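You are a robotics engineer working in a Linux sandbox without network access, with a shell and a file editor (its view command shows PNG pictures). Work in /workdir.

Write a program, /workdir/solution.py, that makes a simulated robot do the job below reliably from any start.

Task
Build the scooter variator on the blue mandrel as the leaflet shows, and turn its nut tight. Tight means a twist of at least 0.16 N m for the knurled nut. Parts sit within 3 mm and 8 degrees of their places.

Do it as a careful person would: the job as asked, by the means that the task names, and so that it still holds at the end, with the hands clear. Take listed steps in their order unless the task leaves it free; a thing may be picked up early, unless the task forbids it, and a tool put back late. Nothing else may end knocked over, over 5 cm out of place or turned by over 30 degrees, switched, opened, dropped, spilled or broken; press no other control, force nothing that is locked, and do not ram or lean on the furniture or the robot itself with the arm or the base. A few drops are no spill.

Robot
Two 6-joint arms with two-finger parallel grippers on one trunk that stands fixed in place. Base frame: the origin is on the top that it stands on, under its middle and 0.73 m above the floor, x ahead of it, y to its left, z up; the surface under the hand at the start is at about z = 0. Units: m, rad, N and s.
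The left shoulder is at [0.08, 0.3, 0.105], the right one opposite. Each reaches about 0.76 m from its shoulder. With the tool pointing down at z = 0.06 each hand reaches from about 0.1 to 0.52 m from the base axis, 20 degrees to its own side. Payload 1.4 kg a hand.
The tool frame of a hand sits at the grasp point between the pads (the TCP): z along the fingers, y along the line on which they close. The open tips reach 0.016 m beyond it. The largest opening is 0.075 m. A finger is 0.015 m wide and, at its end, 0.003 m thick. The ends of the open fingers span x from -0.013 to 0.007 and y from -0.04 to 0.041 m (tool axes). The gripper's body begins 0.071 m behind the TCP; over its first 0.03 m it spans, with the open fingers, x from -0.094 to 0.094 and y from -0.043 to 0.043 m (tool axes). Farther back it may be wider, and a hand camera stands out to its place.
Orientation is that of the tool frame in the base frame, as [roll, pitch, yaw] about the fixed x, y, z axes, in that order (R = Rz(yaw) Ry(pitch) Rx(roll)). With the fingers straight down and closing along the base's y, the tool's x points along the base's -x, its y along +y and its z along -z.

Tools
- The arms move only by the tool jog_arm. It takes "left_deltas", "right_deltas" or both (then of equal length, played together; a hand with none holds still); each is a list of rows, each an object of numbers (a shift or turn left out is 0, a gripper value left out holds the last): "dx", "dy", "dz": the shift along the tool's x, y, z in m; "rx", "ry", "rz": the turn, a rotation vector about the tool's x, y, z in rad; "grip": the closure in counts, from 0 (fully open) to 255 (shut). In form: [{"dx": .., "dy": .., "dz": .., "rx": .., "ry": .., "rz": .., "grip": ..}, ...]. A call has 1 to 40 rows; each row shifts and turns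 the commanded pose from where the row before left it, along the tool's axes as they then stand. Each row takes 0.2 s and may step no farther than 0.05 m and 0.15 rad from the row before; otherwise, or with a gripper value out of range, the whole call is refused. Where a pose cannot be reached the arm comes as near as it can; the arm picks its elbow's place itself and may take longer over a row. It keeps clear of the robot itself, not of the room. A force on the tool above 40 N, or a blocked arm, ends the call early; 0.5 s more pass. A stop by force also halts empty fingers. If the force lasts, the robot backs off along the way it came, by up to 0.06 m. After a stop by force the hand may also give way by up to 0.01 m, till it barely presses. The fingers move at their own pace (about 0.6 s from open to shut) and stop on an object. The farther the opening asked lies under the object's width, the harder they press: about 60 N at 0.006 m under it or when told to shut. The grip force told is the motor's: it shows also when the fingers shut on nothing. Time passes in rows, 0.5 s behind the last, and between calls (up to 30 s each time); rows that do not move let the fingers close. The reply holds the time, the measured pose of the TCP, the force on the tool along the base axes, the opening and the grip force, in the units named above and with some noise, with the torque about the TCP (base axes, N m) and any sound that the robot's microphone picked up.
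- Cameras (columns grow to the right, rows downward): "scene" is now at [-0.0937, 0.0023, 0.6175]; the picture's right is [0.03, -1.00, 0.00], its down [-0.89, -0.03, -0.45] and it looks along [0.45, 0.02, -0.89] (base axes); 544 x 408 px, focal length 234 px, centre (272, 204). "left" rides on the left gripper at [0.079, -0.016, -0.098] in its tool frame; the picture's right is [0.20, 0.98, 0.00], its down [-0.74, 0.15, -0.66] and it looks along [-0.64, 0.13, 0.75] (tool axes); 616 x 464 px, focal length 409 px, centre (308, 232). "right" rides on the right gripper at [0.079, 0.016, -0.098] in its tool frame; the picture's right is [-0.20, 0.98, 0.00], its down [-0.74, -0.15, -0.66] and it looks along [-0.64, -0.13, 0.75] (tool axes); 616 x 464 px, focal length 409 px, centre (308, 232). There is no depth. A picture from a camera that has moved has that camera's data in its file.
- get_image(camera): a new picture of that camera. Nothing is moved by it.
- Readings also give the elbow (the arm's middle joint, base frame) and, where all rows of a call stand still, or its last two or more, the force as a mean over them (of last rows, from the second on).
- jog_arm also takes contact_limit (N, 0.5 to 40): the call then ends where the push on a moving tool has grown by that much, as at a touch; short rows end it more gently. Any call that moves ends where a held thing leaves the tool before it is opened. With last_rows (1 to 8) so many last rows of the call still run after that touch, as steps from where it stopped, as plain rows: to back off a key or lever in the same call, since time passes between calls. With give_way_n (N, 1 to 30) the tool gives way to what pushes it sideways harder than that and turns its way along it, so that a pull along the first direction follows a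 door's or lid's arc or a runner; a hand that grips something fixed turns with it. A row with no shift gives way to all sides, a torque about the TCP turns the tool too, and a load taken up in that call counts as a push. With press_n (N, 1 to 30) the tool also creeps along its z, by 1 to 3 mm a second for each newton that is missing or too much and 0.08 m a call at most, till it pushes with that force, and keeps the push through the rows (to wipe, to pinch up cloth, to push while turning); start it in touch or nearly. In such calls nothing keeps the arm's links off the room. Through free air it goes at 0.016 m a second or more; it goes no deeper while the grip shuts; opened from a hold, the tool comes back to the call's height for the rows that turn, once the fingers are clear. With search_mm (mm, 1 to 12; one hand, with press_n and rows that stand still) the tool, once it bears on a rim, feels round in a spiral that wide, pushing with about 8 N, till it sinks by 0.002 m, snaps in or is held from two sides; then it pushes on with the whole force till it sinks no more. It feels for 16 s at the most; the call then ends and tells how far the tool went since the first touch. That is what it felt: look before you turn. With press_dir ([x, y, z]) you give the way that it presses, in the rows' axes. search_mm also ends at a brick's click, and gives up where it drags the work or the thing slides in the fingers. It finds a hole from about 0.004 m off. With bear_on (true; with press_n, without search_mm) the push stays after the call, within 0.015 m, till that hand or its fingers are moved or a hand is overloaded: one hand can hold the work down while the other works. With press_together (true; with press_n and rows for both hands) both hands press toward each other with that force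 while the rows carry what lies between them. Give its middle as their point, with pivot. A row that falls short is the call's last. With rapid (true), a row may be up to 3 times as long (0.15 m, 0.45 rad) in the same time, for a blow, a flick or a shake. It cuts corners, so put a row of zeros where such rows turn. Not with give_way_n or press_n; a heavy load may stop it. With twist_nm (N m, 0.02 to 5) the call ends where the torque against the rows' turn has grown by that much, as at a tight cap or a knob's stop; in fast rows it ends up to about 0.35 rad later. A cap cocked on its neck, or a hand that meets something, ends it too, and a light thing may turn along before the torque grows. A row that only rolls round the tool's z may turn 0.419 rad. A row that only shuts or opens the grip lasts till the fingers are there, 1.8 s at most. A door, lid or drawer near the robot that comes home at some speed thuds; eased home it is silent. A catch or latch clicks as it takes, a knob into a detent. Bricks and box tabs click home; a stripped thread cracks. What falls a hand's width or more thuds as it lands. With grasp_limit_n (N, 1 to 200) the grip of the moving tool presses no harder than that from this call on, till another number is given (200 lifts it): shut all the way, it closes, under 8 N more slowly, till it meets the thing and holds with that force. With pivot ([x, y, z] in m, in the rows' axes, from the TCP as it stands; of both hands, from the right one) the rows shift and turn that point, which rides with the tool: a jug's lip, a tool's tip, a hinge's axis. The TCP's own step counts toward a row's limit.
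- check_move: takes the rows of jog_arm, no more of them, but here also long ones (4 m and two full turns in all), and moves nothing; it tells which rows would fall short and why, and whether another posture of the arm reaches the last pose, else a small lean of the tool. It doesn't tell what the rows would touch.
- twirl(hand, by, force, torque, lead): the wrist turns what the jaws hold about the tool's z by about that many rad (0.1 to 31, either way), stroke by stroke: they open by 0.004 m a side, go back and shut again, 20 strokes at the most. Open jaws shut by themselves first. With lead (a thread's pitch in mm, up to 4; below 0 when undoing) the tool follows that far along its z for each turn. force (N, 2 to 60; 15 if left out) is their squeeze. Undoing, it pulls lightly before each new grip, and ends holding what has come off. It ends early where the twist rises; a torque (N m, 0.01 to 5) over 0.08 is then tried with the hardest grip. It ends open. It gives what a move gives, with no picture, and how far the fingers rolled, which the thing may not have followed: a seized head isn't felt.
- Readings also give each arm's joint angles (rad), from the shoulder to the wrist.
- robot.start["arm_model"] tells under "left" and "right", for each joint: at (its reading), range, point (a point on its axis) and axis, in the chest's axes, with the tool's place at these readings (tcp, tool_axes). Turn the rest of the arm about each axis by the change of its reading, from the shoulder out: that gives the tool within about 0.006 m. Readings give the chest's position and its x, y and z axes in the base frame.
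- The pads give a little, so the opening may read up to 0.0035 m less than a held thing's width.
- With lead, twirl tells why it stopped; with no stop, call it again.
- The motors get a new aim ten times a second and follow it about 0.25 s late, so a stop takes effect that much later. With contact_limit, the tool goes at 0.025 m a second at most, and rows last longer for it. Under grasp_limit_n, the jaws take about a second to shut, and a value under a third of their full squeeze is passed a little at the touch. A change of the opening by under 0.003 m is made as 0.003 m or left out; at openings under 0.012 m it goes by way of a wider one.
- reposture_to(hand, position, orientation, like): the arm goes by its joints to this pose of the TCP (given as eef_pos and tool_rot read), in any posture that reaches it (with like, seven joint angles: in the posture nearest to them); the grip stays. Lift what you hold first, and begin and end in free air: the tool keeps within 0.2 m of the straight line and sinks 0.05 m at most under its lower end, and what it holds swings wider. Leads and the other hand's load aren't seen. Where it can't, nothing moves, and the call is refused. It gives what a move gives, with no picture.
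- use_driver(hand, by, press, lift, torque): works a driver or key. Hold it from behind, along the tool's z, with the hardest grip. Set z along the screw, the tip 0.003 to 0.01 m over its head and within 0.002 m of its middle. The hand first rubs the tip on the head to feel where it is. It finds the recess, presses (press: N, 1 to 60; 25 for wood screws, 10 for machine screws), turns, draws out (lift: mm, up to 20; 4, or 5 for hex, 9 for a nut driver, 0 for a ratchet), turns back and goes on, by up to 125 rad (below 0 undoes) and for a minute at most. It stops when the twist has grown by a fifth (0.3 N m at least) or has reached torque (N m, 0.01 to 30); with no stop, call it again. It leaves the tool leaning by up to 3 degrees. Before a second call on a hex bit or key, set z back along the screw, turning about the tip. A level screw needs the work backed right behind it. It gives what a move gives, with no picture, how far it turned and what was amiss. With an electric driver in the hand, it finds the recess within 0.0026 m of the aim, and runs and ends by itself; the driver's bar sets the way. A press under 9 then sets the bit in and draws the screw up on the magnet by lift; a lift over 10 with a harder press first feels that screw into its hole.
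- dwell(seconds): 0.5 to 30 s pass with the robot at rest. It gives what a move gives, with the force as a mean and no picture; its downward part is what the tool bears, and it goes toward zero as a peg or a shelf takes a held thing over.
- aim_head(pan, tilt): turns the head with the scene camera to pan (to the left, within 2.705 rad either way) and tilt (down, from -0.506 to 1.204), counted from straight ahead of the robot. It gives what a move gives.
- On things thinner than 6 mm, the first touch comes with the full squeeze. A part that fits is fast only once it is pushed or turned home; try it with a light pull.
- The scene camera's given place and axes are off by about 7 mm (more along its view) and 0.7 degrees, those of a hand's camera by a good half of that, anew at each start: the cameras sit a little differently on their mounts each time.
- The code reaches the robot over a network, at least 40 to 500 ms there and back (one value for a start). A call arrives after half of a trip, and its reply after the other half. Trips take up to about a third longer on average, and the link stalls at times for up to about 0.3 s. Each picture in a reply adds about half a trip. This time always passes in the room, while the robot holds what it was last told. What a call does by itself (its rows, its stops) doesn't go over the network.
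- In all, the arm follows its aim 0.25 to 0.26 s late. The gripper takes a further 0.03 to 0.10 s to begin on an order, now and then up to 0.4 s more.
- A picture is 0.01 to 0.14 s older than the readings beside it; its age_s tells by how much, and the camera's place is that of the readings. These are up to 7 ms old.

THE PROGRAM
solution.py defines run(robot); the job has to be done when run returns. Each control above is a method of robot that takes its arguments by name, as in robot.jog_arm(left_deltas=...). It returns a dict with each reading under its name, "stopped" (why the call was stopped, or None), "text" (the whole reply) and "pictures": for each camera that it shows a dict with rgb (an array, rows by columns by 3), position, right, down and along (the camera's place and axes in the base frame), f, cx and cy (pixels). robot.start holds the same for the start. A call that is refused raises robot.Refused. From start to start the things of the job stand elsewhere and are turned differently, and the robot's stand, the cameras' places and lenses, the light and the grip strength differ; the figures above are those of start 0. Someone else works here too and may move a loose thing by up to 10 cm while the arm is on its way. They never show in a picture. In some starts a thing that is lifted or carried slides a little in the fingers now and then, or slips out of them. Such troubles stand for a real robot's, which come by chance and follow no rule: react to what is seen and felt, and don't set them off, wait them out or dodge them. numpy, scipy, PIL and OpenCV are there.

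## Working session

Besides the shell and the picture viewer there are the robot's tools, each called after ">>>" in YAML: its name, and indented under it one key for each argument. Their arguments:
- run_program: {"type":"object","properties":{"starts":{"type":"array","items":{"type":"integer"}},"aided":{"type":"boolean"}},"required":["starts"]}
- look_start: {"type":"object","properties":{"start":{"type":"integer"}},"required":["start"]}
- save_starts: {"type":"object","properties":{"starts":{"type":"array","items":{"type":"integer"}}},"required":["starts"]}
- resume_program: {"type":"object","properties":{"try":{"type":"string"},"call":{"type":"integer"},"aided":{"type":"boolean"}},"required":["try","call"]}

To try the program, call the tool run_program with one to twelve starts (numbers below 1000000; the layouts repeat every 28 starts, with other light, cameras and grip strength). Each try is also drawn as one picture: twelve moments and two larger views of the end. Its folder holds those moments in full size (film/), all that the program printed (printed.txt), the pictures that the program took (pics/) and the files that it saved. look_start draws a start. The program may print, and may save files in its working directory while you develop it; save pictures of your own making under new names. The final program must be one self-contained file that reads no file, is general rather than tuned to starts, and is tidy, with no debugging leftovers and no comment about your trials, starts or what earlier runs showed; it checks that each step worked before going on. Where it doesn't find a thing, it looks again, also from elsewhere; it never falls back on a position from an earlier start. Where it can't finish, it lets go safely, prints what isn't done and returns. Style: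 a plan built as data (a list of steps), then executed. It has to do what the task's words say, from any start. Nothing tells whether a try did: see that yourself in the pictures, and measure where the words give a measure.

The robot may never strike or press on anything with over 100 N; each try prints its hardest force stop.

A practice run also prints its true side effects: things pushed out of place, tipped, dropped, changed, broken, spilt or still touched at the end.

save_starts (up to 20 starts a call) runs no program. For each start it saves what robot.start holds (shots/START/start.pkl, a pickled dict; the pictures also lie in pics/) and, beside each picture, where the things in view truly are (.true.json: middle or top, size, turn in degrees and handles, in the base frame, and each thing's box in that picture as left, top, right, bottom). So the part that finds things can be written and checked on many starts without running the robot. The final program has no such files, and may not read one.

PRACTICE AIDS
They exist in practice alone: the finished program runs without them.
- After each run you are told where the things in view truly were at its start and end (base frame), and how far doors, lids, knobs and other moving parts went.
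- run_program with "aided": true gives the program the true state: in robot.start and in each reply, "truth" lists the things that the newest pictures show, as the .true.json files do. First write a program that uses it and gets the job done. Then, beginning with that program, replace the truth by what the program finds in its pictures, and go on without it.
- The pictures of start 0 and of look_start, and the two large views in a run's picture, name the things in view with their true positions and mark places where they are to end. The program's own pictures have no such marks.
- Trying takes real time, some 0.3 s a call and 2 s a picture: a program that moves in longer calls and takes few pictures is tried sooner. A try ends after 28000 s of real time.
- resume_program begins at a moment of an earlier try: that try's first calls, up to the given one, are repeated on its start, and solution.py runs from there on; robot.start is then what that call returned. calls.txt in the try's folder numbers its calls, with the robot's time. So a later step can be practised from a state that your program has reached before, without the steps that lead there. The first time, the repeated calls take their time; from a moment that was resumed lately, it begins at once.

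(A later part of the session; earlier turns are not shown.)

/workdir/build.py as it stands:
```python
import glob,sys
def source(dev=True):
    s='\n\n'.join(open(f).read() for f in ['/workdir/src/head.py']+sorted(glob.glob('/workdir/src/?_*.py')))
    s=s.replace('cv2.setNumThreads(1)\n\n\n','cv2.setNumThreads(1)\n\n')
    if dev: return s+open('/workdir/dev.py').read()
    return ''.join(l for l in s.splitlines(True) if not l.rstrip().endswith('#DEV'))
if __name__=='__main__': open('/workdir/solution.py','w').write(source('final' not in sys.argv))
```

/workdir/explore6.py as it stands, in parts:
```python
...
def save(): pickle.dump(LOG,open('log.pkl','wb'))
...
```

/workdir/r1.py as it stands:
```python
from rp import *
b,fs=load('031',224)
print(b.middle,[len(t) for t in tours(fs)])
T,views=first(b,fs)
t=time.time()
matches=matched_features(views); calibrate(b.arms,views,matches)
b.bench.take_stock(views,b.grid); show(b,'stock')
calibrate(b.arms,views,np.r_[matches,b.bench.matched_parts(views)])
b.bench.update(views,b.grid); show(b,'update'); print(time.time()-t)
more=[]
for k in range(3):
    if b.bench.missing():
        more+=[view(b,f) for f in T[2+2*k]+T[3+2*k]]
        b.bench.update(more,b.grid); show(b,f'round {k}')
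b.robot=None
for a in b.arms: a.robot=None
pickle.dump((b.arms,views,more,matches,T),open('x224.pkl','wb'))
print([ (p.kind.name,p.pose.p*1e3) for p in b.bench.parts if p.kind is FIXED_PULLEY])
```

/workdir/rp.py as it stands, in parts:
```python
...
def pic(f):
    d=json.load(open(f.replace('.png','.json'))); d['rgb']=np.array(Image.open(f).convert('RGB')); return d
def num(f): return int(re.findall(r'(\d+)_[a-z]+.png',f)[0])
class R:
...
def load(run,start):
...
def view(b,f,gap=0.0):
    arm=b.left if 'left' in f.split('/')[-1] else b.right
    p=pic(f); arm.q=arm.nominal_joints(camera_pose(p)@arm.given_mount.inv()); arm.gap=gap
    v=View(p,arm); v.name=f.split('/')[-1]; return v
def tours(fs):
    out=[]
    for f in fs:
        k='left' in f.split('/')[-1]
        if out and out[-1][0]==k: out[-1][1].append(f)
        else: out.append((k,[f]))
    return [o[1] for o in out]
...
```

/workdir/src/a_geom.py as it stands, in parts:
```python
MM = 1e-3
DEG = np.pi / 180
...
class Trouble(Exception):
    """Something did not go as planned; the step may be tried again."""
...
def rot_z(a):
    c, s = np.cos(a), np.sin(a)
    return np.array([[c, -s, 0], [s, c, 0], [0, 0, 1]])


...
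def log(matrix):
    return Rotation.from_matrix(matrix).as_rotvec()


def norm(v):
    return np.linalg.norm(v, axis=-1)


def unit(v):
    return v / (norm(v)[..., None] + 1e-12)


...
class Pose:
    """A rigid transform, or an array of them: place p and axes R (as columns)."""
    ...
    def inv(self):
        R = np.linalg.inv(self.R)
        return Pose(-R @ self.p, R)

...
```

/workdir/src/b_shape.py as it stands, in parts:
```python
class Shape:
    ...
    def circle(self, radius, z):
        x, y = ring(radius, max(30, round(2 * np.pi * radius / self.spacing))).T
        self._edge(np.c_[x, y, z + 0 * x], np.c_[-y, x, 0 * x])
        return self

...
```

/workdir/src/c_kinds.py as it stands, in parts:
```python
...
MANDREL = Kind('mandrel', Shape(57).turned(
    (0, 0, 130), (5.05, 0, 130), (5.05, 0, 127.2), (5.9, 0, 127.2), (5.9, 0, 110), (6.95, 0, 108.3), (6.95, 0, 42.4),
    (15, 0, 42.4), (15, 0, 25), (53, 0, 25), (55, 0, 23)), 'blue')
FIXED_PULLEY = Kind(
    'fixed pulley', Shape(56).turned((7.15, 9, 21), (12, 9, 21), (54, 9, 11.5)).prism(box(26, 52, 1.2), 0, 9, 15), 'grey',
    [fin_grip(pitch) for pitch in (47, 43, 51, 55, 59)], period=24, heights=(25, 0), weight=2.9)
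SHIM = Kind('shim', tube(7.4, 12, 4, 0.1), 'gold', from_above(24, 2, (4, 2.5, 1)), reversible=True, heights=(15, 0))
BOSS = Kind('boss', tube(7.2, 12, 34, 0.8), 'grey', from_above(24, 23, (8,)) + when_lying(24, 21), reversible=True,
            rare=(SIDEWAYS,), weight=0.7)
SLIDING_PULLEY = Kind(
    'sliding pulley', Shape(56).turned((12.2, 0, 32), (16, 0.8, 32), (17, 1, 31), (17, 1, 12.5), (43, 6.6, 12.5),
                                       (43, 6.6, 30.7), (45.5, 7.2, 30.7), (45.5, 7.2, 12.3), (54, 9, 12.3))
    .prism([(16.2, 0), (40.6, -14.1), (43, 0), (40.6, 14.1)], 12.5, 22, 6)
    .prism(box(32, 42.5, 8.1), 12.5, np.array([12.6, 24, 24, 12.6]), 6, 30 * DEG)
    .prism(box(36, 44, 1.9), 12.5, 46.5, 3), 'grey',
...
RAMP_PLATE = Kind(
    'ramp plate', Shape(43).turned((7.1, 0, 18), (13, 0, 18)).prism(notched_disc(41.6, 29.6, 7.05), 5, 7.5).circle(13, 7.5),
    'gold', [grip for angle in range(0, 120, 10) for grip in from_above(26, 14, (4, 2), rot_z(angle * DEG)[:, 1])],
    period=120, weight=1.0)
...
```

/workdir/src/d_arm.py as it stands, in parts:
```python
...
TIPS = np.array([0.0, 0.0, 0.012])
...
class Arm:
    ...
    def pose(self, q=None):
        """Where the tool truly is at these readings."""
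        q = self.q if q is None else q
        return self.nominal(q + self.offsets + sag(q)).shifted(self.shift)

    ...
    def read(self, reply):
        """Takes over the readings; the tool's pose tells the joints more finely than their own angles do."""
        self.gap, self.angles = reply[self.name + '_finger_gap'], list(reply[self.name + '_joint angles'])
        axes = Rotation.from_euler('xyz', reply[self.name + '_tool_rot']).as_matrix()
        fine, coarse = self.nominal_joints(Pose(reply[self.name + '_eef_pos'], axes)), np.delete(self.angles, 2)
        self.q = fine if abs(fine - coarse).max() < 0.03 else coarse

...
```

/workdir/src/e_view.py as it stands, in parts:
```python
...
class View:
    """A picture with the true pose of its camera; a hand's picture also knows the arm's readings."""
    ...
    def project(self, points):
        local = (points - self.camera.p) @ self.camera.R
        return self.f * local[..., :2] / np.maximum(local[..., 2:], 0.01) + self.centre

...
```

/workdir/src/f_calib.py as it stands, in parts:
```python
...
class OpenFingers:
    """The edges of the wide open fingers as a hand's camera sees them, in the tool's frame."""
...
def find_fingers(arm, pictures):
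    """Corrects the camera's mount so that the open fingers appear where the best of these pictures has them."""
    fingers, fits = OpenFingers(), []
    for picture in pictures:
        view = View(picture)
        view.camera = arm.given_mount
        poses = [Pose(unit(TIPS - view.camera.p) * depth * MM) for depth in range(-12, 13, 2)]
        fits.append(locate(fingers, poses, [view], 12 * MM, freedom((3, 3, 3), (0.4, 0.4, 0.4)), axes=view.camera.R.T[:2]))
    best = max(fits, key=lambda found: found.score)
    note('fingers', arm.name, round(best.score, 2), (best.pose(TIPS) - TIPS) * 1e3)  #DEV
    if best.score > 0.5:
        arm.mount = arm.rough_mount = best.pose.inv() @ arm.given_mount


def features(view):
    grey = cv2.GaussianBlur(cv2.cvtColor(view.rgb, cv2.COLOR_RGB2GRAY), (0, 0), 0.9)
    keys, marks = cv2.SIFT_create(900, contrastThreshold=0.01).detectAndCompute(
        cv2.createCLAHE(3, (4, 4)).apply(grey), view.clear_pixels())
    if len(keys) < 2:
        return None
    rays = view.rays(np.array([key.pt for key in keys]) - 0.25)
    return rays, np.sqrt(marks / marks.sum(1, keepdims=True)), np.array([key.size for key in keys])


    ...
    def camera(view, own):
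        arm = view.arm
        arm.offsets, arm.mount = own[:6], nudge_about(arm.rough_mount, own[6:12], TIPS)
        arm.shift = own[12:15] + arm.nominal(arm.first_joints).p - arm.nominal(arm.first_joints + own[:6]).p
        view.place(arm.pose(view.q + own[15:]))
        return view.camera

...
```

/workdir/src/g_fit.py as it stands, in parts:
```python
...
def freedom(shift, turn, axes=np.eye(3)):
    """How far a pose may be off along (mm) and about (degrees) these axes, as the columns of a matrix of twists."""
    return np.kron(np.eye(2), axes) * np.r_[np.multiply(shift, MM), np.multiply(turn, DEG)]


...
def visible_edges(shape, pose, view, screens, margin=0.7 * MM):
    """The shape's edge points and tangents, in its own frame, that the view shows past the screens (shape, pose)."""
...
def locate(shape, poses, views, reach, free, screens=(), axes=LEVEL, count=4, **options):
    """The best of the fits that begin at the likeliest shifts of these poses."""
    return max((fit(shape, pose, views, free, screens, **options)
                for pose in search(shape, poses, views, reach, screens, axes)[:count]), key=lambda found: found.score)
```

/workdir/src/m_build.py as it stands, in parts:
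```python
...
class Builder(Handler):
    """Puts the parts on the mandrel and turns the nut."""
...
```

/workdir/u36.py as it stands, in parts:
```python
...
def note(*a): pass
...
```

```bash
cd /workdir && cat > r2.py <<'E'
from rp import *
import cv2
for s in [224,225,227,228,231,236,237,239,241,242,246,250]:
    r=R(); r.start=pickle.load(open(f'shots/{s}/start.pkl','rb')); b=Builder(r)
    fs=[f for f in sorted(glob.glob(f'runs/031_start{s}/pics/*.png'),key=num) if num(f)>0]
    for arm in b.arms:
        f=[f for f in fs if arm.name in f.split('/')[-1]][0]
        fingers=OpenFingers(); out=[]
        for picture in [r.start['pictures'][arm.name],pic(f)]:
            v=View(picture); v.camera=arm.given_mount
            poses=[Pose(unit(TIPS - v.camera.p) * depth * MM) for depth in range(-12, 13, 2)]
            F=locate(fingers, poses, [v], 12 * MM, freedom((3, 3, 3), (0.4, 0.4, 0.4)), axes=v.camera.R.T[:2])
            out.append(f'{F.score:.2f} {(F.pose(TIPS)-TIPS)*1e3} {log(F.pose.R)*1e3}')
        print(s,arm.name,*out,sep=' | ')
    print('     n pics',[len(t) for t in tours([f for f in fs if 'scene' not in f][2:])][:9])
E
timeout 500 python r2.py
```

```text
224 | left | 0.43 [ 7.4 -1.5 -5.4] [-2.7  9.   2.2] | 0.50 [10.3 -4.5 -9.3] [-5.5  7.1 -2.2]
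224 | right | 0.80 [ 2.4  3.8 -6.9] [0.7 0.9 1.3] | 0.83 [ 2.3  3.8 -6.8] [-0.2 -0.8  1.2]
     n pics [17, 14, 13, 10, 12, 9, 12, 9, 43]
225 | left | 0.76 [-1.6 -1.1 -2.1] [3.1 4.3 7.3] | 0.77 [-1.8 -1.1 -2.3] [1.5 1.7 6.6]
225 | right | 0.82 [ 1.4  1.4 -1.6] [ 1.7 -1.2 -2.5] | 0.85 [ 1.4  1.4 -1.7] [ 0.6 -1.6 -3.9]
     n pics [16, 14, 57, 1, 3, 6, 7, 4, 47]
227 | left | 0.76 [-1.1 -1.5  2. ] [ 5.3 -4.6 -0.5] | 0.81 [-1.2 -1.6  1.9] [ 4.7 -5.9 -1.6]
227 | right | 0.79 [ 6.3  2.9 -3. ] [1.8 2.8 7.3] | 0.79 [ 6.3  2.9 -3. ] [1.2 2.5 6.5]
     n pics [17, 14, 59, 6, 9, 5, 21, 5, 8]
228 | left | 0.76 [ 2.  -1.6  4. ] [ 1.1 -1.9  1.8] | 0.77 [ 1.8 -1.6  3.9] [ 0.9 -3.5  0.9]
228 | right | 0.75 [ 8.6  1.3 -5.9] [ 5.4  1.6 -2.6] | 0.84 [ 8.5  1.3 -6.1] [ 4.7  0.4 -3.7]
     n pics [17, 14, 50, 4, 9, 4, 7, 5, 24]
231 | left | 0.82 [-1.3  3.4  1.4] [ 1.5 -6.4 -6.9] | 0.77 [-1.4  3.4  1.4] [-0.4 -5.7 -7.9]
231 | right | 0.81 [ 3.3  2.6 -4.6] [-3.1 -6.2  3.5] | 0.83 [ 3.2  2.6 -4.7] [-3.4 -7.7  3. ]
     n pics [17, 14, 66, 4, 8, 5, 65]
236 | left | 0.78 [-5.5 -0.4  1. ] [ 4.6 -4.9 -2.8] | 0.85 [-5.6 -0.4  0.8] [ 2.6 -5.8 -5.3]
236 | right | 0.78 [ 4.5 -2.9 -5.4] [3.8 1.9 5.6] | 0.85 [ 4.4 -2.9 -5.5] [1.9 0.3 3.7]
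     n pics [18, 14, 64, 5, 24, 4, 8, 4, 36]
237 | left | 0.80 [4.5 3.  1.3] [-2.2 -1.8 -2.5] | 0.85 [4.4 3.  1.1] [-3.4 -2.4 -3.9]
237 | right | 0.79 [ 6.  -1.4 -6.4] [2.7 0.1 8.7] | 0.84 [ 6.  -1.4 -6.5] [2.  0.1 7.2]
     n pics [17, 14, 61, 7, 28, 4, 35]
239 | left | 0.82 [-0.8 -2.8  2. ] [6.  2.4 4.9] | 0.84 [-0.9 -2.8  1.8] [4.9 2.4 3.8]
239 | right | 0.82 [-4.5 -0.4  6.3] [ 2.7  2.3 -1.8] | 0.86 [-4.5 -0.3  6.2] [ 1.9  1.9 -2.6]
     n pics [17, 14, 42, 10, 37, 4, 25, 5, 7]
241 | left | 0.77 [ 5.1 -4.  -8.2] [ 2.9 -7.1  4.5] | 0.84 [ 5.  -4.1 -8.4] [ 0.9 -8.4  1.9]
241 | right | 0.80 [-2.7 -2.1  1.7] [ 0.8 -0.3  6.6] | 0.86 [-2.8 -2.2  1.5] [-0.4 -0.4  4.3]
     n pics [17, 14, 59, 6, 7, 5, 31, 4, 35]
242 | left | 0.79 [ 3.9  5.2 -7. ] [-8.8  3.3  3.3] | 0.83 [ 3.7  5.2 -7.2] [-10.3   1.2   1.3]
242 | right | 0.79 [ 7.6  4.3 -4.1] [ 1.2  3.1 -2.1] | 0.83 [ 7.5  4.3 -4.3] [ 0.3  2.1 -4.5]
     n pics [17, 14, 37, 10, 12, 10, 90, 4, 22]
246 | left | 0.80 [-3.3 -2.7 -3.3] [ 0.3 -1.9 -1.1] | 0.79 [-3.4 -2.7 -3.3] [-0.6 -3.  -2. ]
246 | right | 0.81 [0.1 4.9 1.2] [4.2 1.9 2.8] | 0.84 [-0.   4.9  1.1] [2.7 0.9 1. ]
     n pics [17, 14, 73, 6, 33, 4, 8, 4, 7]
250 | left | 0.83 [-4.8 -2.4  4.2] [-2.7  0.4  5.7] | 0.82 [-4.9 -2.4  4.1] [-3.1 -0.1  4.8]
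250 | right | 0.83 [1.  4.6 5.2] [ 1.7  6.6 -0.8] | 0.84 [0.9 4.5 5.2] [ 1.4  6.2 -1.9]
     n pics [17, 14, 40, 1, 20, 5, 8, 4, 35]
```

```bash
cd /workdir && cat > r3.py <<'E'
from rp import *
import cv2
arms,views,more,matches,T=pickle.load(open('x224.pkl','rb'))
truth={MANDREL:[(.275,.045,0,0),(.219,.035,0,0)],FIXED_PULLEY:[(.402,.12,.025,-93)],SLIDING_PULLEY:[(.237,.26,0,-3)],BOSS:[(.347,.294,0,0)],SHIM:[(.25,.141,.015,0)],RAMP_PLATE:[(.359,-.176,0,114)]}
def draw(v):
    im=v.rgb.copy()
    for k,l in truth.items():
        for x,y,z,a in l:
            P=Pose([x,y,z],rot_z(a*DEG))
            pts,_=visible_edges(k.shape,P,v,())
            for p in v.project(P(pts)).round().astype(int): cv2.circle(im,tuple(map(int,p)),1,(0,255,0),-1)
    cv2.putText(im,v.name,(5,20),0,0.7,(255,255,0),2)
    return im
ims=[cv2.resize(draw(v),(462,348),interpolation=cv2.INTER_AREA) for v in views[:17]]
ims+=[0*ims[0]]*(20-len(ims))
Image.fromarray(np.vstack([np.hstack(ims[i:i+4]) for i in range(0,20,4)])).save('v/m.png')
for v in views[:17]: print(v.name,v.q.round(2).tolist(),(v.tool-v.arm.pose(v.q))*1e3)
E
timeout 500 python r3.py
```

```text
026_left.png [0.12, -0.55, 2.05, 1.46, 1.23, 1.09] [-0.1  1.  -0.8  4.3  7.7 10.3]
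031_left.png [0.48, -0.15, 1.74, 1.37, 1.04, 1.44] [-0.7  0.8 -0.6  5.5  8.2  5.4]
035_left.png [0.24, 0.33, 1.25, 1.43, 0.98, 1.52] [-1.   0.5  0.4 -0.   3.6  0.2]
040_left.png [-0.19, 0.08, 1.53, 1.18, 0.93, 1.16] [ 0.6  0.4 -0.2 -0.6 -1.5  0.7]
045_left.png [-0.63, -0.15, 1.74, 1.37, 1.04, 1.44] [-0.1  0.3 -0.2  1.3  0.7  0.1]
050_left.png [0.42, -0.41, 1.99, 0.59, 1.75, 1.32] [  3.3   4.2   1.8   5.2 -10.2  13.3]
055_left.png [1.07, 0.35, 1.23, 1.44, 0.98, 1.52] [ 0.8  0.5 -0.2  3.2  0.9  3.7]
060_left.png [0.67, -0.33, 1.65, 1.5, 2.1, 0.87] [ 0.   1.8  0.3 -2.1 -2.  14.8]
065_left.png [0.33, -0.14, 1.57, 1.18, 1.13, 0.18] [  0.5  -1.7   1.5  -1.1 -13.8 -10.6]
070_left.png [1.02, -0.11, 1.53, 1.2, 2.0, -0.18] [ 2.1 -0.8  0.5 -2.1 -5.4 -0.1]
075_left.png [0.93, -0.4, 1.98, 0.6, 1.39, -1.31] [-1.6 -1.9  1.5 -4.9 -2.9 -9.4]
080_left.png [1.3, 0.31, 1.25, 1.25, 2.17, -1.52] [ 0.1 -0.1 -0.6 -1.3  0.7  2.7]
085_left.png [1.56, 0.33, 1.2, 1.45, 2.12, -1.49] [-0.3  0.7 -1.8  6.3  4.3  1.2]
090_left.png [0.91, 0.3, 1.25, 1.25, 2.18, -1.51] [-1.1 -2.  -0.8  0.4  2.  -5.8]
094_left.png [0.55, 0.14, 1.47, 1.47, 1.81, -1.32] [ -1.2  -3.1  -0.7  -2.2   4.  -10.9]
099_left.png [0.31, 0.33, 1.19, 1.44, 2.12, -1.49] [-0.2 -1.1  0.  -0.6  1.4 -3.8]
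104_left.png [1.82, -0.33, 1.93, 1.35, 1.88, -1.55] [-0.5  0.3 -0.3  2.8  0.6 -3.3]
```

View /workdir/v/m.png

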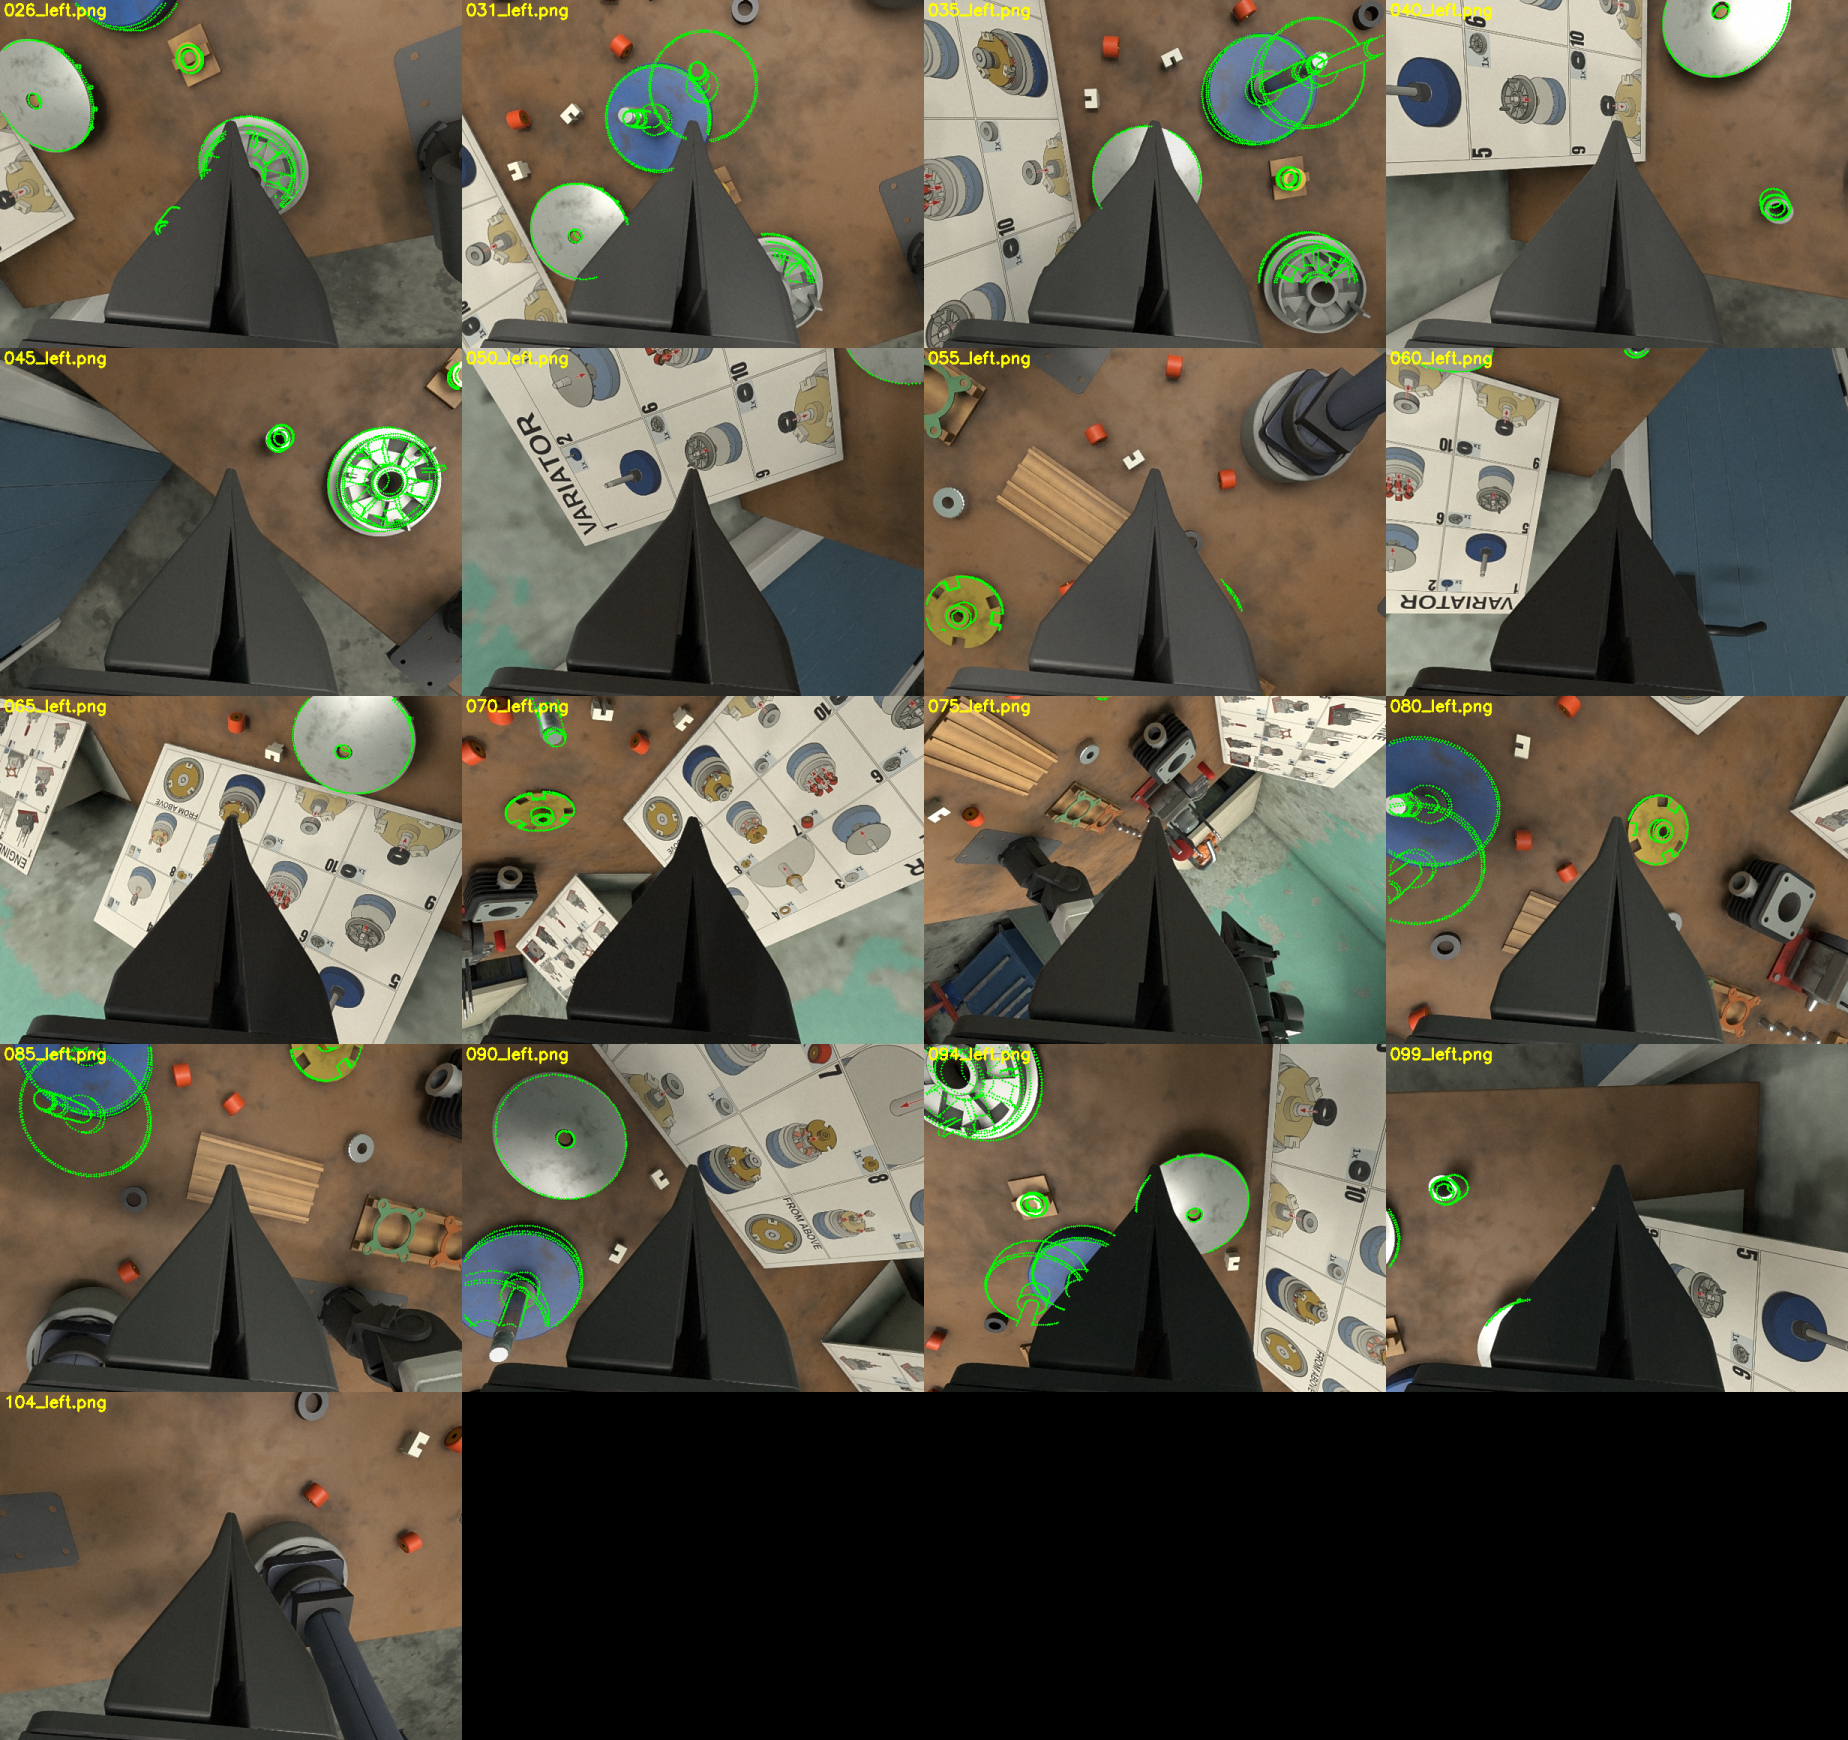

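```bash
cd /workdir && cat > r4.py <<'E'
from rp import *
import cv2
s=224
r=R(); r.start=pickle.load(open(f'shots/{s}/start.pkl','rb')); b=Builder(r)
arm=b.left
fingers=OpenFingers(); ims=[]
for picture in [r.start['pictures'][arm.name],pic(f'runs/031_start{s}/pics/004_left.png')]:
    v=View(picture); v.camera=arm.given_mount
    for c in range(-32,33,8):
        poses=[Pose(unit(TIPS - v.camera.p) * depth * MM) for depth in range(c-4, c+5, 2)]
        F=locate(fingers, poses, [v], 12 * MM, freedom((3, 3, 3), (0.4, 0.4, 0.4)), axes=v.camera.R.T[:2])
        print(c,f'{F.score:.2f} {(F.pose(TIPS)-TIPS)*1e3} {log(F.pose.R)*1e3}', (F.pose(TIPS)-TIPS)@v.camera.R*1e3)
print(picture['f'],r.start['pictures']['right']['f'],arm.given_mount.p, b.right.given_mount.p)
E
timeout 500 python r4.py; cat runs/031_start22[45]/pics/000_left.json; grep -n "fingers" -A0 runs/0[23]*/printed.txt | awk -F'fingers' '{print $2}' | head -100
```

```text
-32 0.35 [ 16.2  -1.8 -22.5] [-5.3 -1.2  5.6] [  1.6   2.5 -27.6]
-24 0.49 [ 10.9  -4.7 -12.1] [-1.1  4.3 -2.3] [ -2.3  -0.8 -16.8]
-16 0.78 [ 10.4  -4.2 -11.2] [-6.5 -0.2 -2.5] [ -2.   -1.  -15.7]
-8 0.43 [ 7.4 -1.5 -5.4] [-2.7  9.   2.2] [ 0.1 -2.1 -9.1]
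0 0.40 [ 5.8 -0.  -2.3] [-4.9 10.7  3.2] [ 1.2 -2.8 -5.4]
8 0.42 [1.1 4.1 6.4] [-9.1 13.4  7.9] [ 4.2 -4.4  4.7]
16 0.30 [-4.7  8.7 18.5] [-7.3  1.8  6.3] [ 7.5 -7.4 18.2]
24 0.27 [-5.   8.8 19.3] [-4.4  1.4  3.9] [ 7.6 -7.7 19. ]
32 0.22 [-10.2  12.9  29.7] [-1.9  0.9  1.2] [ 10.5 -10.   30.7]
-32 0.34 [ 15.7  -9.  -21.2] [ 3.  -4.2 -5.4] [ -5.6   1.  -27.3]
-24 0.49 [ 10.9  -4.8 -12.4] [-0.6  3.1 -2.6] [ -2.4  -0.6 -17. ]
-16 0.66 [10.2 -4.5 -9.6] [2.5 7.3 2.1] [ -2.3  -1.9 -14.4]
-8 0.50 [10.3 -4.5 -9.3] [-5.5  7.1 -2.2] [ -2.3  -2.2 -14.3]
0 0.43 [ 5.6  0.  -2.4] [-5.5  9.9  3. ] [ 1.2 -2.6 -5.4]
8 0.41 [0.6 4.5 7.1] [-9.7 13.8  8.1] [ 4.5 -4.4  5.5]
16 0.42 [-3.8  8.3 15.1] [-12.1  16.9  11.8] [ 7.3 -5.9 14.9]
24 0.32 [-5.   7.9 21.7] [-0.6 -0.2  0.1] [ 6.6 -9.4 20.6]
32 0.30 [-10.   11.9  31.9] [-0.5 -0.6 -1.6] [  9.6 -11.8  32.1]
409.3 409.3 [ 0.1 -0.  -0.1] [ 0.1  0.  -0.1]
{"position": [0.3227, 0.2767, 0.2123], "right": [-0.2115, 0.9772, -0.0177], "down": [0.7348, 0.171, 0.6564], "along": [0.6444, 0.1258, -0.7543], "f": 409.3, "cx": 308.0, "cy": 232.0, "age_s": 0.089}{"position": [0.3196, 0.2786, 0.2137], "right": [-0.2078, 0.978, -0.0206], "down": [0.734, 0.1698, 0.6576], "along": [0.6467, 0.1215, -0.753], "f": 409.3, "cx": 308.0, "cy": 232.0, "age_s": 0.029}
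```

```bash
cd /workdir && cat > r5.py <<'E'
from rp import *
import os
fingers=OpenFingers(); free=freedom((3, 3, 3), (0.4, 0.4, 0.4))
def old(v):
    poses=[Pose(unit(TIPS - v.camera.p) * depth * MM) for depth in range(-12, 13, 2)]
    return locate(fingers, poses, [v], 12 * MM, free, axes=v.camera.R.T[:2])
def new(v):
    ray=unit(TIPS - v.camera.p)
    fits=[locate(fingers, [Pose(ray * depth * MM)], [v], 14 * MM, free, axes=v.camera.R.T[:2], count=2) for depth in range(-32, 33, 2)]
    best=max(fits,key=lambda f:f.score)
    far=max(f.score for f in fits if norm(f.pose(TIPS)-best.pose(TIPS))>4*MM)
    return best,far
ss=sorted(int(d) for d in os.listdir('shots') if os.path.exists(f'shots/{d}/start.pkl'))
part=int(sys.argv[1])
for s in ss[part::2]:
    r=R(); r.start=pickle.load(open(f'shots/{s}/start.pkl','rb')); b=Builder(r)
    for arm in b.arms:
        ps=[r.start['pictures'][arm.name]]
        f=[f for f in sorted(glob.glob(f'runs/031_start{s}/pics/*_{arm.name}.png'),key=num) if num(f)>0]
        if f: ps.append(pic(f[0]))
        for p in ps:
            v=View(p); v.camera=arm.given_mount; t=time.time()
            o=old(v); n,far=new(v)
            print(s,arm.name,f'old {o.score:.2f} new {n.score:.2f} far {far:.2f} diff {norm(o.pose(TIPS)-n.pose(TIPS))*1e3:.1f}',(n.pose(TIPS)-TIPS)@v.camera.R*1e3,log(n.pose.R)*1e3,f'{time.time()-t:.1f}s',flush=True)
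E
(timeout 400 python r5.py 0 > o1.txt &  timeout 400 python r5.py 1 > o2.txt; wait); sort -n o1.txt o2.txt | awk '{print}' > o3.txt; wc -l o3.txt; sort -k6,6n o3.txt | head -12; echo; sort -k10,10nr o3.txt | head -14; echo; sort -k8,8nr o3.txt | head -5; python - <<'E'
import re,numpy as np
a=np.array([[float(x) for x in re.findall(r'-?\d+\.\d*',re.findall(r'\[(.*?)\]',l)[0])] for l in open('/workdir/o3.txt')])
print(a.std(0),abs(a).max(0), np.sort(abs(a[:,2]))[-10:])
E
```

```text
104 o3.txt
8 left old 0.72 new 0.72 far 0.42 diff 0.0 [-3.8  0.4 -5.3] [ 5.   2.8 -1.2] 1.8s
2 right old 0.71 new 0.73 far 0.47 diff 0.1 [ 6.2 -5.  -6. ] [-1.2  1.7  2.6] 1.7s
20 left old 0.75 new 0.75 far 0.44 diff 0.0 [ 1.3 -1.5 -3. ] [-6.9  6.1 -1.4] 1.8s
228 left old 0.76 new 0.75 far 0.41 diff 0.1 [-1.1 -4.3  1.5] [ 1.5 -2.   2.6] 1.8s
228 right old 0.75 new 0.75 far 0.41 diff 0.0 [ -0.4  -2.7 -10.1] [ 5.4  1.7 -2.6] 1.8s
14 left old 0.76 new 0.76 far 0.41 diff 0.0 [-6.7 -3.6  1.3] [-2.5 -3.6  4.3] 1.8s
15 left old 0.76 new 0.76 far 0.43 diff 0.0 [ 0.4 -0.5 -3.4] [-0.3  3.4  1.3] 1.7s
2 left old 0.76 new 0.76 far 0.44 diff 0.0 [ 2.5 -1.9  6.7] [-2.4  4.9 -2.2] 1.8s
225 left old 0.76 new 0.76 far 0.42 diff 0.0 [-1.4  2.4 -0.7] [3.1 4.3 7.2] 1.8s
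6 left old 0.76 new 0.76 far 0.42 diff 0.0 [-0.3  1.4  2.9] [ 1.9 -0.7 -1.1] 1.8s
16 left old 0.76 new 0.77 far 0.43 diff 0.0 [ 1.  -1.3 -2.2] [3.7 9.7 3.5] 1.9s
19 left old 0.77 new 0.77 far 0.42 diff 0.0 [-1.1  2.1 -0.7] [-3.5 -2.4  0.5] 1.9s

224 left old 0.43 new 0.78 far 0.44 diff 7.0 [ -2.   -1.  -15.7] [-6.4 -0.2 -2.3] 1.8s
224 left old 0.50 new 0.79 far 0.44 diff 1.9 [ -2.1  -0.9 -15.7] [-7.4 -1.5 -3.7] 1.9s
0 right old 0.79 new 0.79 far 0.42 diff 0.1 [ 2.7 -2.5  2.7] [ 5.9 -3.5 -0.4] 1.8s
11 right old 0.78 new 0.78 far 0.43 diff 0.1 [-0.4 -2.5  1.1] [0.5 4.  2.3] 1.8s
12 left old 0.78 new 0.79 far 0.43 diff 0.1 [-0.7  4.5  4.7] [ 5.1 -2.   0.8] 1.7s
2 right old 0.71 new 0.73 far 0.47 diff 0.1 [ 6.2 -5.  -6. ] [-1.2  1.7  2.6] 1.7s
22 right old 0.83 new 0.83 far 0.43 diff 0.1 [-1.  -1.4  5.6] [2.2 1.8 4.3] 1.8s
227 left old 0.76 new 0.77 far 0.45 diff 0.1 [-1.7 -0.7  1.9] [ 5.5 -4.9  0.4] 1.8s
228 left old 0.76 new 0.75 far 0.41 diff 0.1 [-1.1 -4.3  1.5] [ 1.5 -2.   2.6] 1.8s
237 left old 0.80 new 0.80 far 0.45 diff 0.1 [ 3.8 -3.7 -1.6] [-1.9 -1.8 -2. ] 1.8s
239 right old 0.82 new 0.82 far 0.47 diff 0.1 [ 0.6 -0.8  7.6] [ 2.6  2.2 -2.1] 1.8s
26 right old 0.81 new 0.82 far 0.44 diff 0.1 [-1.3 -1.8  5.2] [3.1 0.7 4.1] 1.8s
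4 right old 0.78 new 0.78 far 0.43 diff 0.1 [ 0.8  0.8 -4.3] [ 1.2 -8.9  1.8] 1.8s
0 left old 0.80 new 0.80 far 0.46 diff 0.0 [-4.6  1.8 -6. ] [ 3.8 -5.   3.3] 1.8s

246 left old 0.79 new 0.79 far 0.56 diff 0.0 [-3.3  4.3 -0.7] [-0.6 -3.  -2. ] 2.0s
224 right old 0.80 new 0.80 far 0.55 diff 0.0 [ 3.2  2.2 -7.2] [0.6 1.1 1.4] 1.8s
224 right old 0.83 new 0.83 far 0.52 diff 0.0 [ 3.3  2.2 -7.1] [-0.2 -0.7  1.3] 1.9s
231 left old 0.77 new 0.77 far 0.51 diff 0.0 [3.1 0.6 2.4] [-0.4 -5.6 -7.8] 1.8s
250 left old 0.83 new 0.83 far 0.51 diff 0.0 [-3.4  0.4  5.9] [-2.7  0.4  5.7] 1.8s
[2.91750925 2.32606389 5.47225714] [ 6.7  6.5 15.7] [ 8.6 10.1 10.1 10.1 10.3 11.1 11.3 14.1 15.7 15.7]
```

```bash
cd /workdir && python - <<'E'
p='src/f_calib.py'; s=open(p).read()
old=s[s.index("        poses = [Pose(unit(TIPS - view.camera.p) * depth * MM)"):s.index("\n\ndef features(view)")]
new='''        fits += [locate(fingers, [Pose(unit(TIPS - view.camera.p) * depth * MM)], [view], 14 * MM,
                        freedom((3, 3, 3), (0.4, 0.4, 0.4)), axes=view.camera.R.T[:2], count=2)
                 for depth in range(-32, 33, 2)]
    best = max(fits, key=lambda found: found.score)
    note('fingers', arm.name, round(best.score, 2), (best.pose(TIPS) - TIPS) * 1e3)  #DEV
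    if best.score < 0.48:
        raise Trouble(f'the {arm.name} fingers are not seen')
    arm.mount = arm.rough_mount = best.pose.inv() @ arm.given_mount
'''
s=s.replace(old,new); open(p,'w').write(s)
E
sed -n 20,42p src/f_calib.py; timeout 500 python r1.py && python r3.py | tail -3
```

```text
def find_fingers(arm, pictures):
    """Corrects the camera's mount so that the open fingers appear where the best of these pictures has them."""
    fingers, fits = OpenFingers(), []
    for picture in pictures:
        view = View(picture)
        view.camera = arm.given_mount
        fits += [locate(fingers, [Pose(unit(TIPS - view.camera.p) * depth * MM)], [view], 14 * MM,
                        freedom((3, 3, 3), (0.4, 0.4, 0.4)), axes=view.camera.R.T[:2], count=2)
                 for depth in range(-32, 33, 2)]
    best = max(fits, key=lambda found: found.score)
    note('fingers', arm.name, round(best.score, 2), (best.pose(TIPS) - TIPS) * 1e3)  #DEV
    if best.score < 0.48:
        raise Trouble(f'the {arm.name} fingers are not seen')
    arm.mount = arm.rough_mount = best.pose.inv() @ arm.given_mount


def features(view):
    grey = cv2.GaussianBlur(cv2.cvtColor(view.rgb, cv2.COLOR_RGB2GRAY), (0, 0), 0.9)
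    keys, marks = cv2.SIFT_create(900, contrastThreshold=0.01).detectAndCompute(
        cv2.createCLAHE(3, (4, 4)).apply(grey), view.clear_pixels())
    if len(keys) < 2:
        return None
    rays = view.rays(np.array([key.pt for key in keys]) - 0.25)
0.03600000000000003 [17, 14, 13, 10, 12, 9, 12, 9, 43]
-- stock missing ['fixed pulley']
   left off [ -0.5   5.9  -0.1  61.6 -28.6  -9.1] shift [14.7  4.3 -0.6] mount [ 0.2  0.2 -0.1  0.8 -5.7  6.3]
   right off [  -0.5    7.8   -3.  -100.4    0.2   -7.8] shift [-25.    0.1   5.1] mount [ 0.6 -0.2  0.1 -0.2 -3.5 -8.1]
     sliding pulley [238.9 259.5  25.3] 27 1.0
     ramp plate [ 359.1 -176.3    6.9] 24 1.0
     mandrel [275.   44.3  64.5] 0 1.0
     spacer [152.9 -17.    8.1] 5 1.0
     roller [ 75.  -26.2  10.1] 44 0.0
     shim [250.2 141.3  17.6] 0 1.0
     roller [ 116.7 -162.9    9.8] 153 0.0
     nut [ 262.5 -248.4    5.9] -1 1.0
     roller [268.9 -93.8   7.2] 146 0.0
     boss [347.8 294.2  15.8] -2 1.0
     roller [  16.5 -135.4   15.3] 27 0.0
     roller [280.5 -37.9   8.4] 25 0.0
     slide [ 115.4 -116.1   10.3] -112 1.0
     slide [447.1  29.6   8.2] -6 1.0
     roller [419.8 -20.2   8.1] 78 0.0
     slide [360.    0.5   8.7] 108 1.0
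-- update missing []
   left off [ -0.4   4.4   0.4  61.4 -28.3  -8.9] shift [14.8  4.3  0.4] mount [ 0.1  0.2 -0.2  0.7 -5.4  7.1]
   right off [  -0.3    7.8   -3.1 -102.     0.9   -7.1] shift [-25.4   0.1   6.1] mount [ 0.6 -0.2  0.1 -0.2 -3.5 -8.7]
     sliding pulley [238.9 259.5  25.3] 27 1.0
     ramp plate [ 359.4 -176.     8. ] 24 1.0
     mandrel [275.   44.3  64.5] 0 1.0
     spacer [153.  -16.6   8. ] 1 1.0
     roller [ 75.  -25.9  10.4] 44 0.0
     shim [250.5 141.4  18.4] 0 1.0
     roller [ 116.9 -162.9    9.9] 153 0.0
     nut [ 262.9 -248.4    6.8] -1 1.0
     roller [269.3 -93.6   7.7] 146 0.0
     boss [347.9 294.1  16.6] -2 1.0
     roller [  16.4 -135.4   15.4] 27 0.0
     roller [280.8 -37.7   8.9] 25 0.0
     slide [ 115.6 -116.2   10.7] -112 1.0
     slide [447.6  29.7   8.8] -6 1.0
     roller [420.2 -20.    8.8] 79 0.0
     slide [360.3   0.7   9.2] 108 1.0
     fixed pulley [402.2 120.   36.4] 3 1.0
     pulley rest [402.9 120.   22. ] 0 1.0
     shim rest [249.9 141.8   7.5] 92 1.0
24.05645203590393
[('fixed pulley', array([402.2, 120. ,  25.9]))]
094_left.png [0.55, 0.14, 1.47, 1.47, 1.81, -1.32] [ 0.7 -1.5  0.1 -1.5 -3.6 -5.2]
099_left.png [0.31, 0.33, 1.19, 1.44, 2.12, -1.49] [ 0.  -2.   0.4 -3.2 -2.2 -4. ]
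104_left.png [1.82, -0.33, 1.93, 1.35, 1.88, -1.55] [ 0.2  0.7 -0.5  3.3  0.2  1.8]
```

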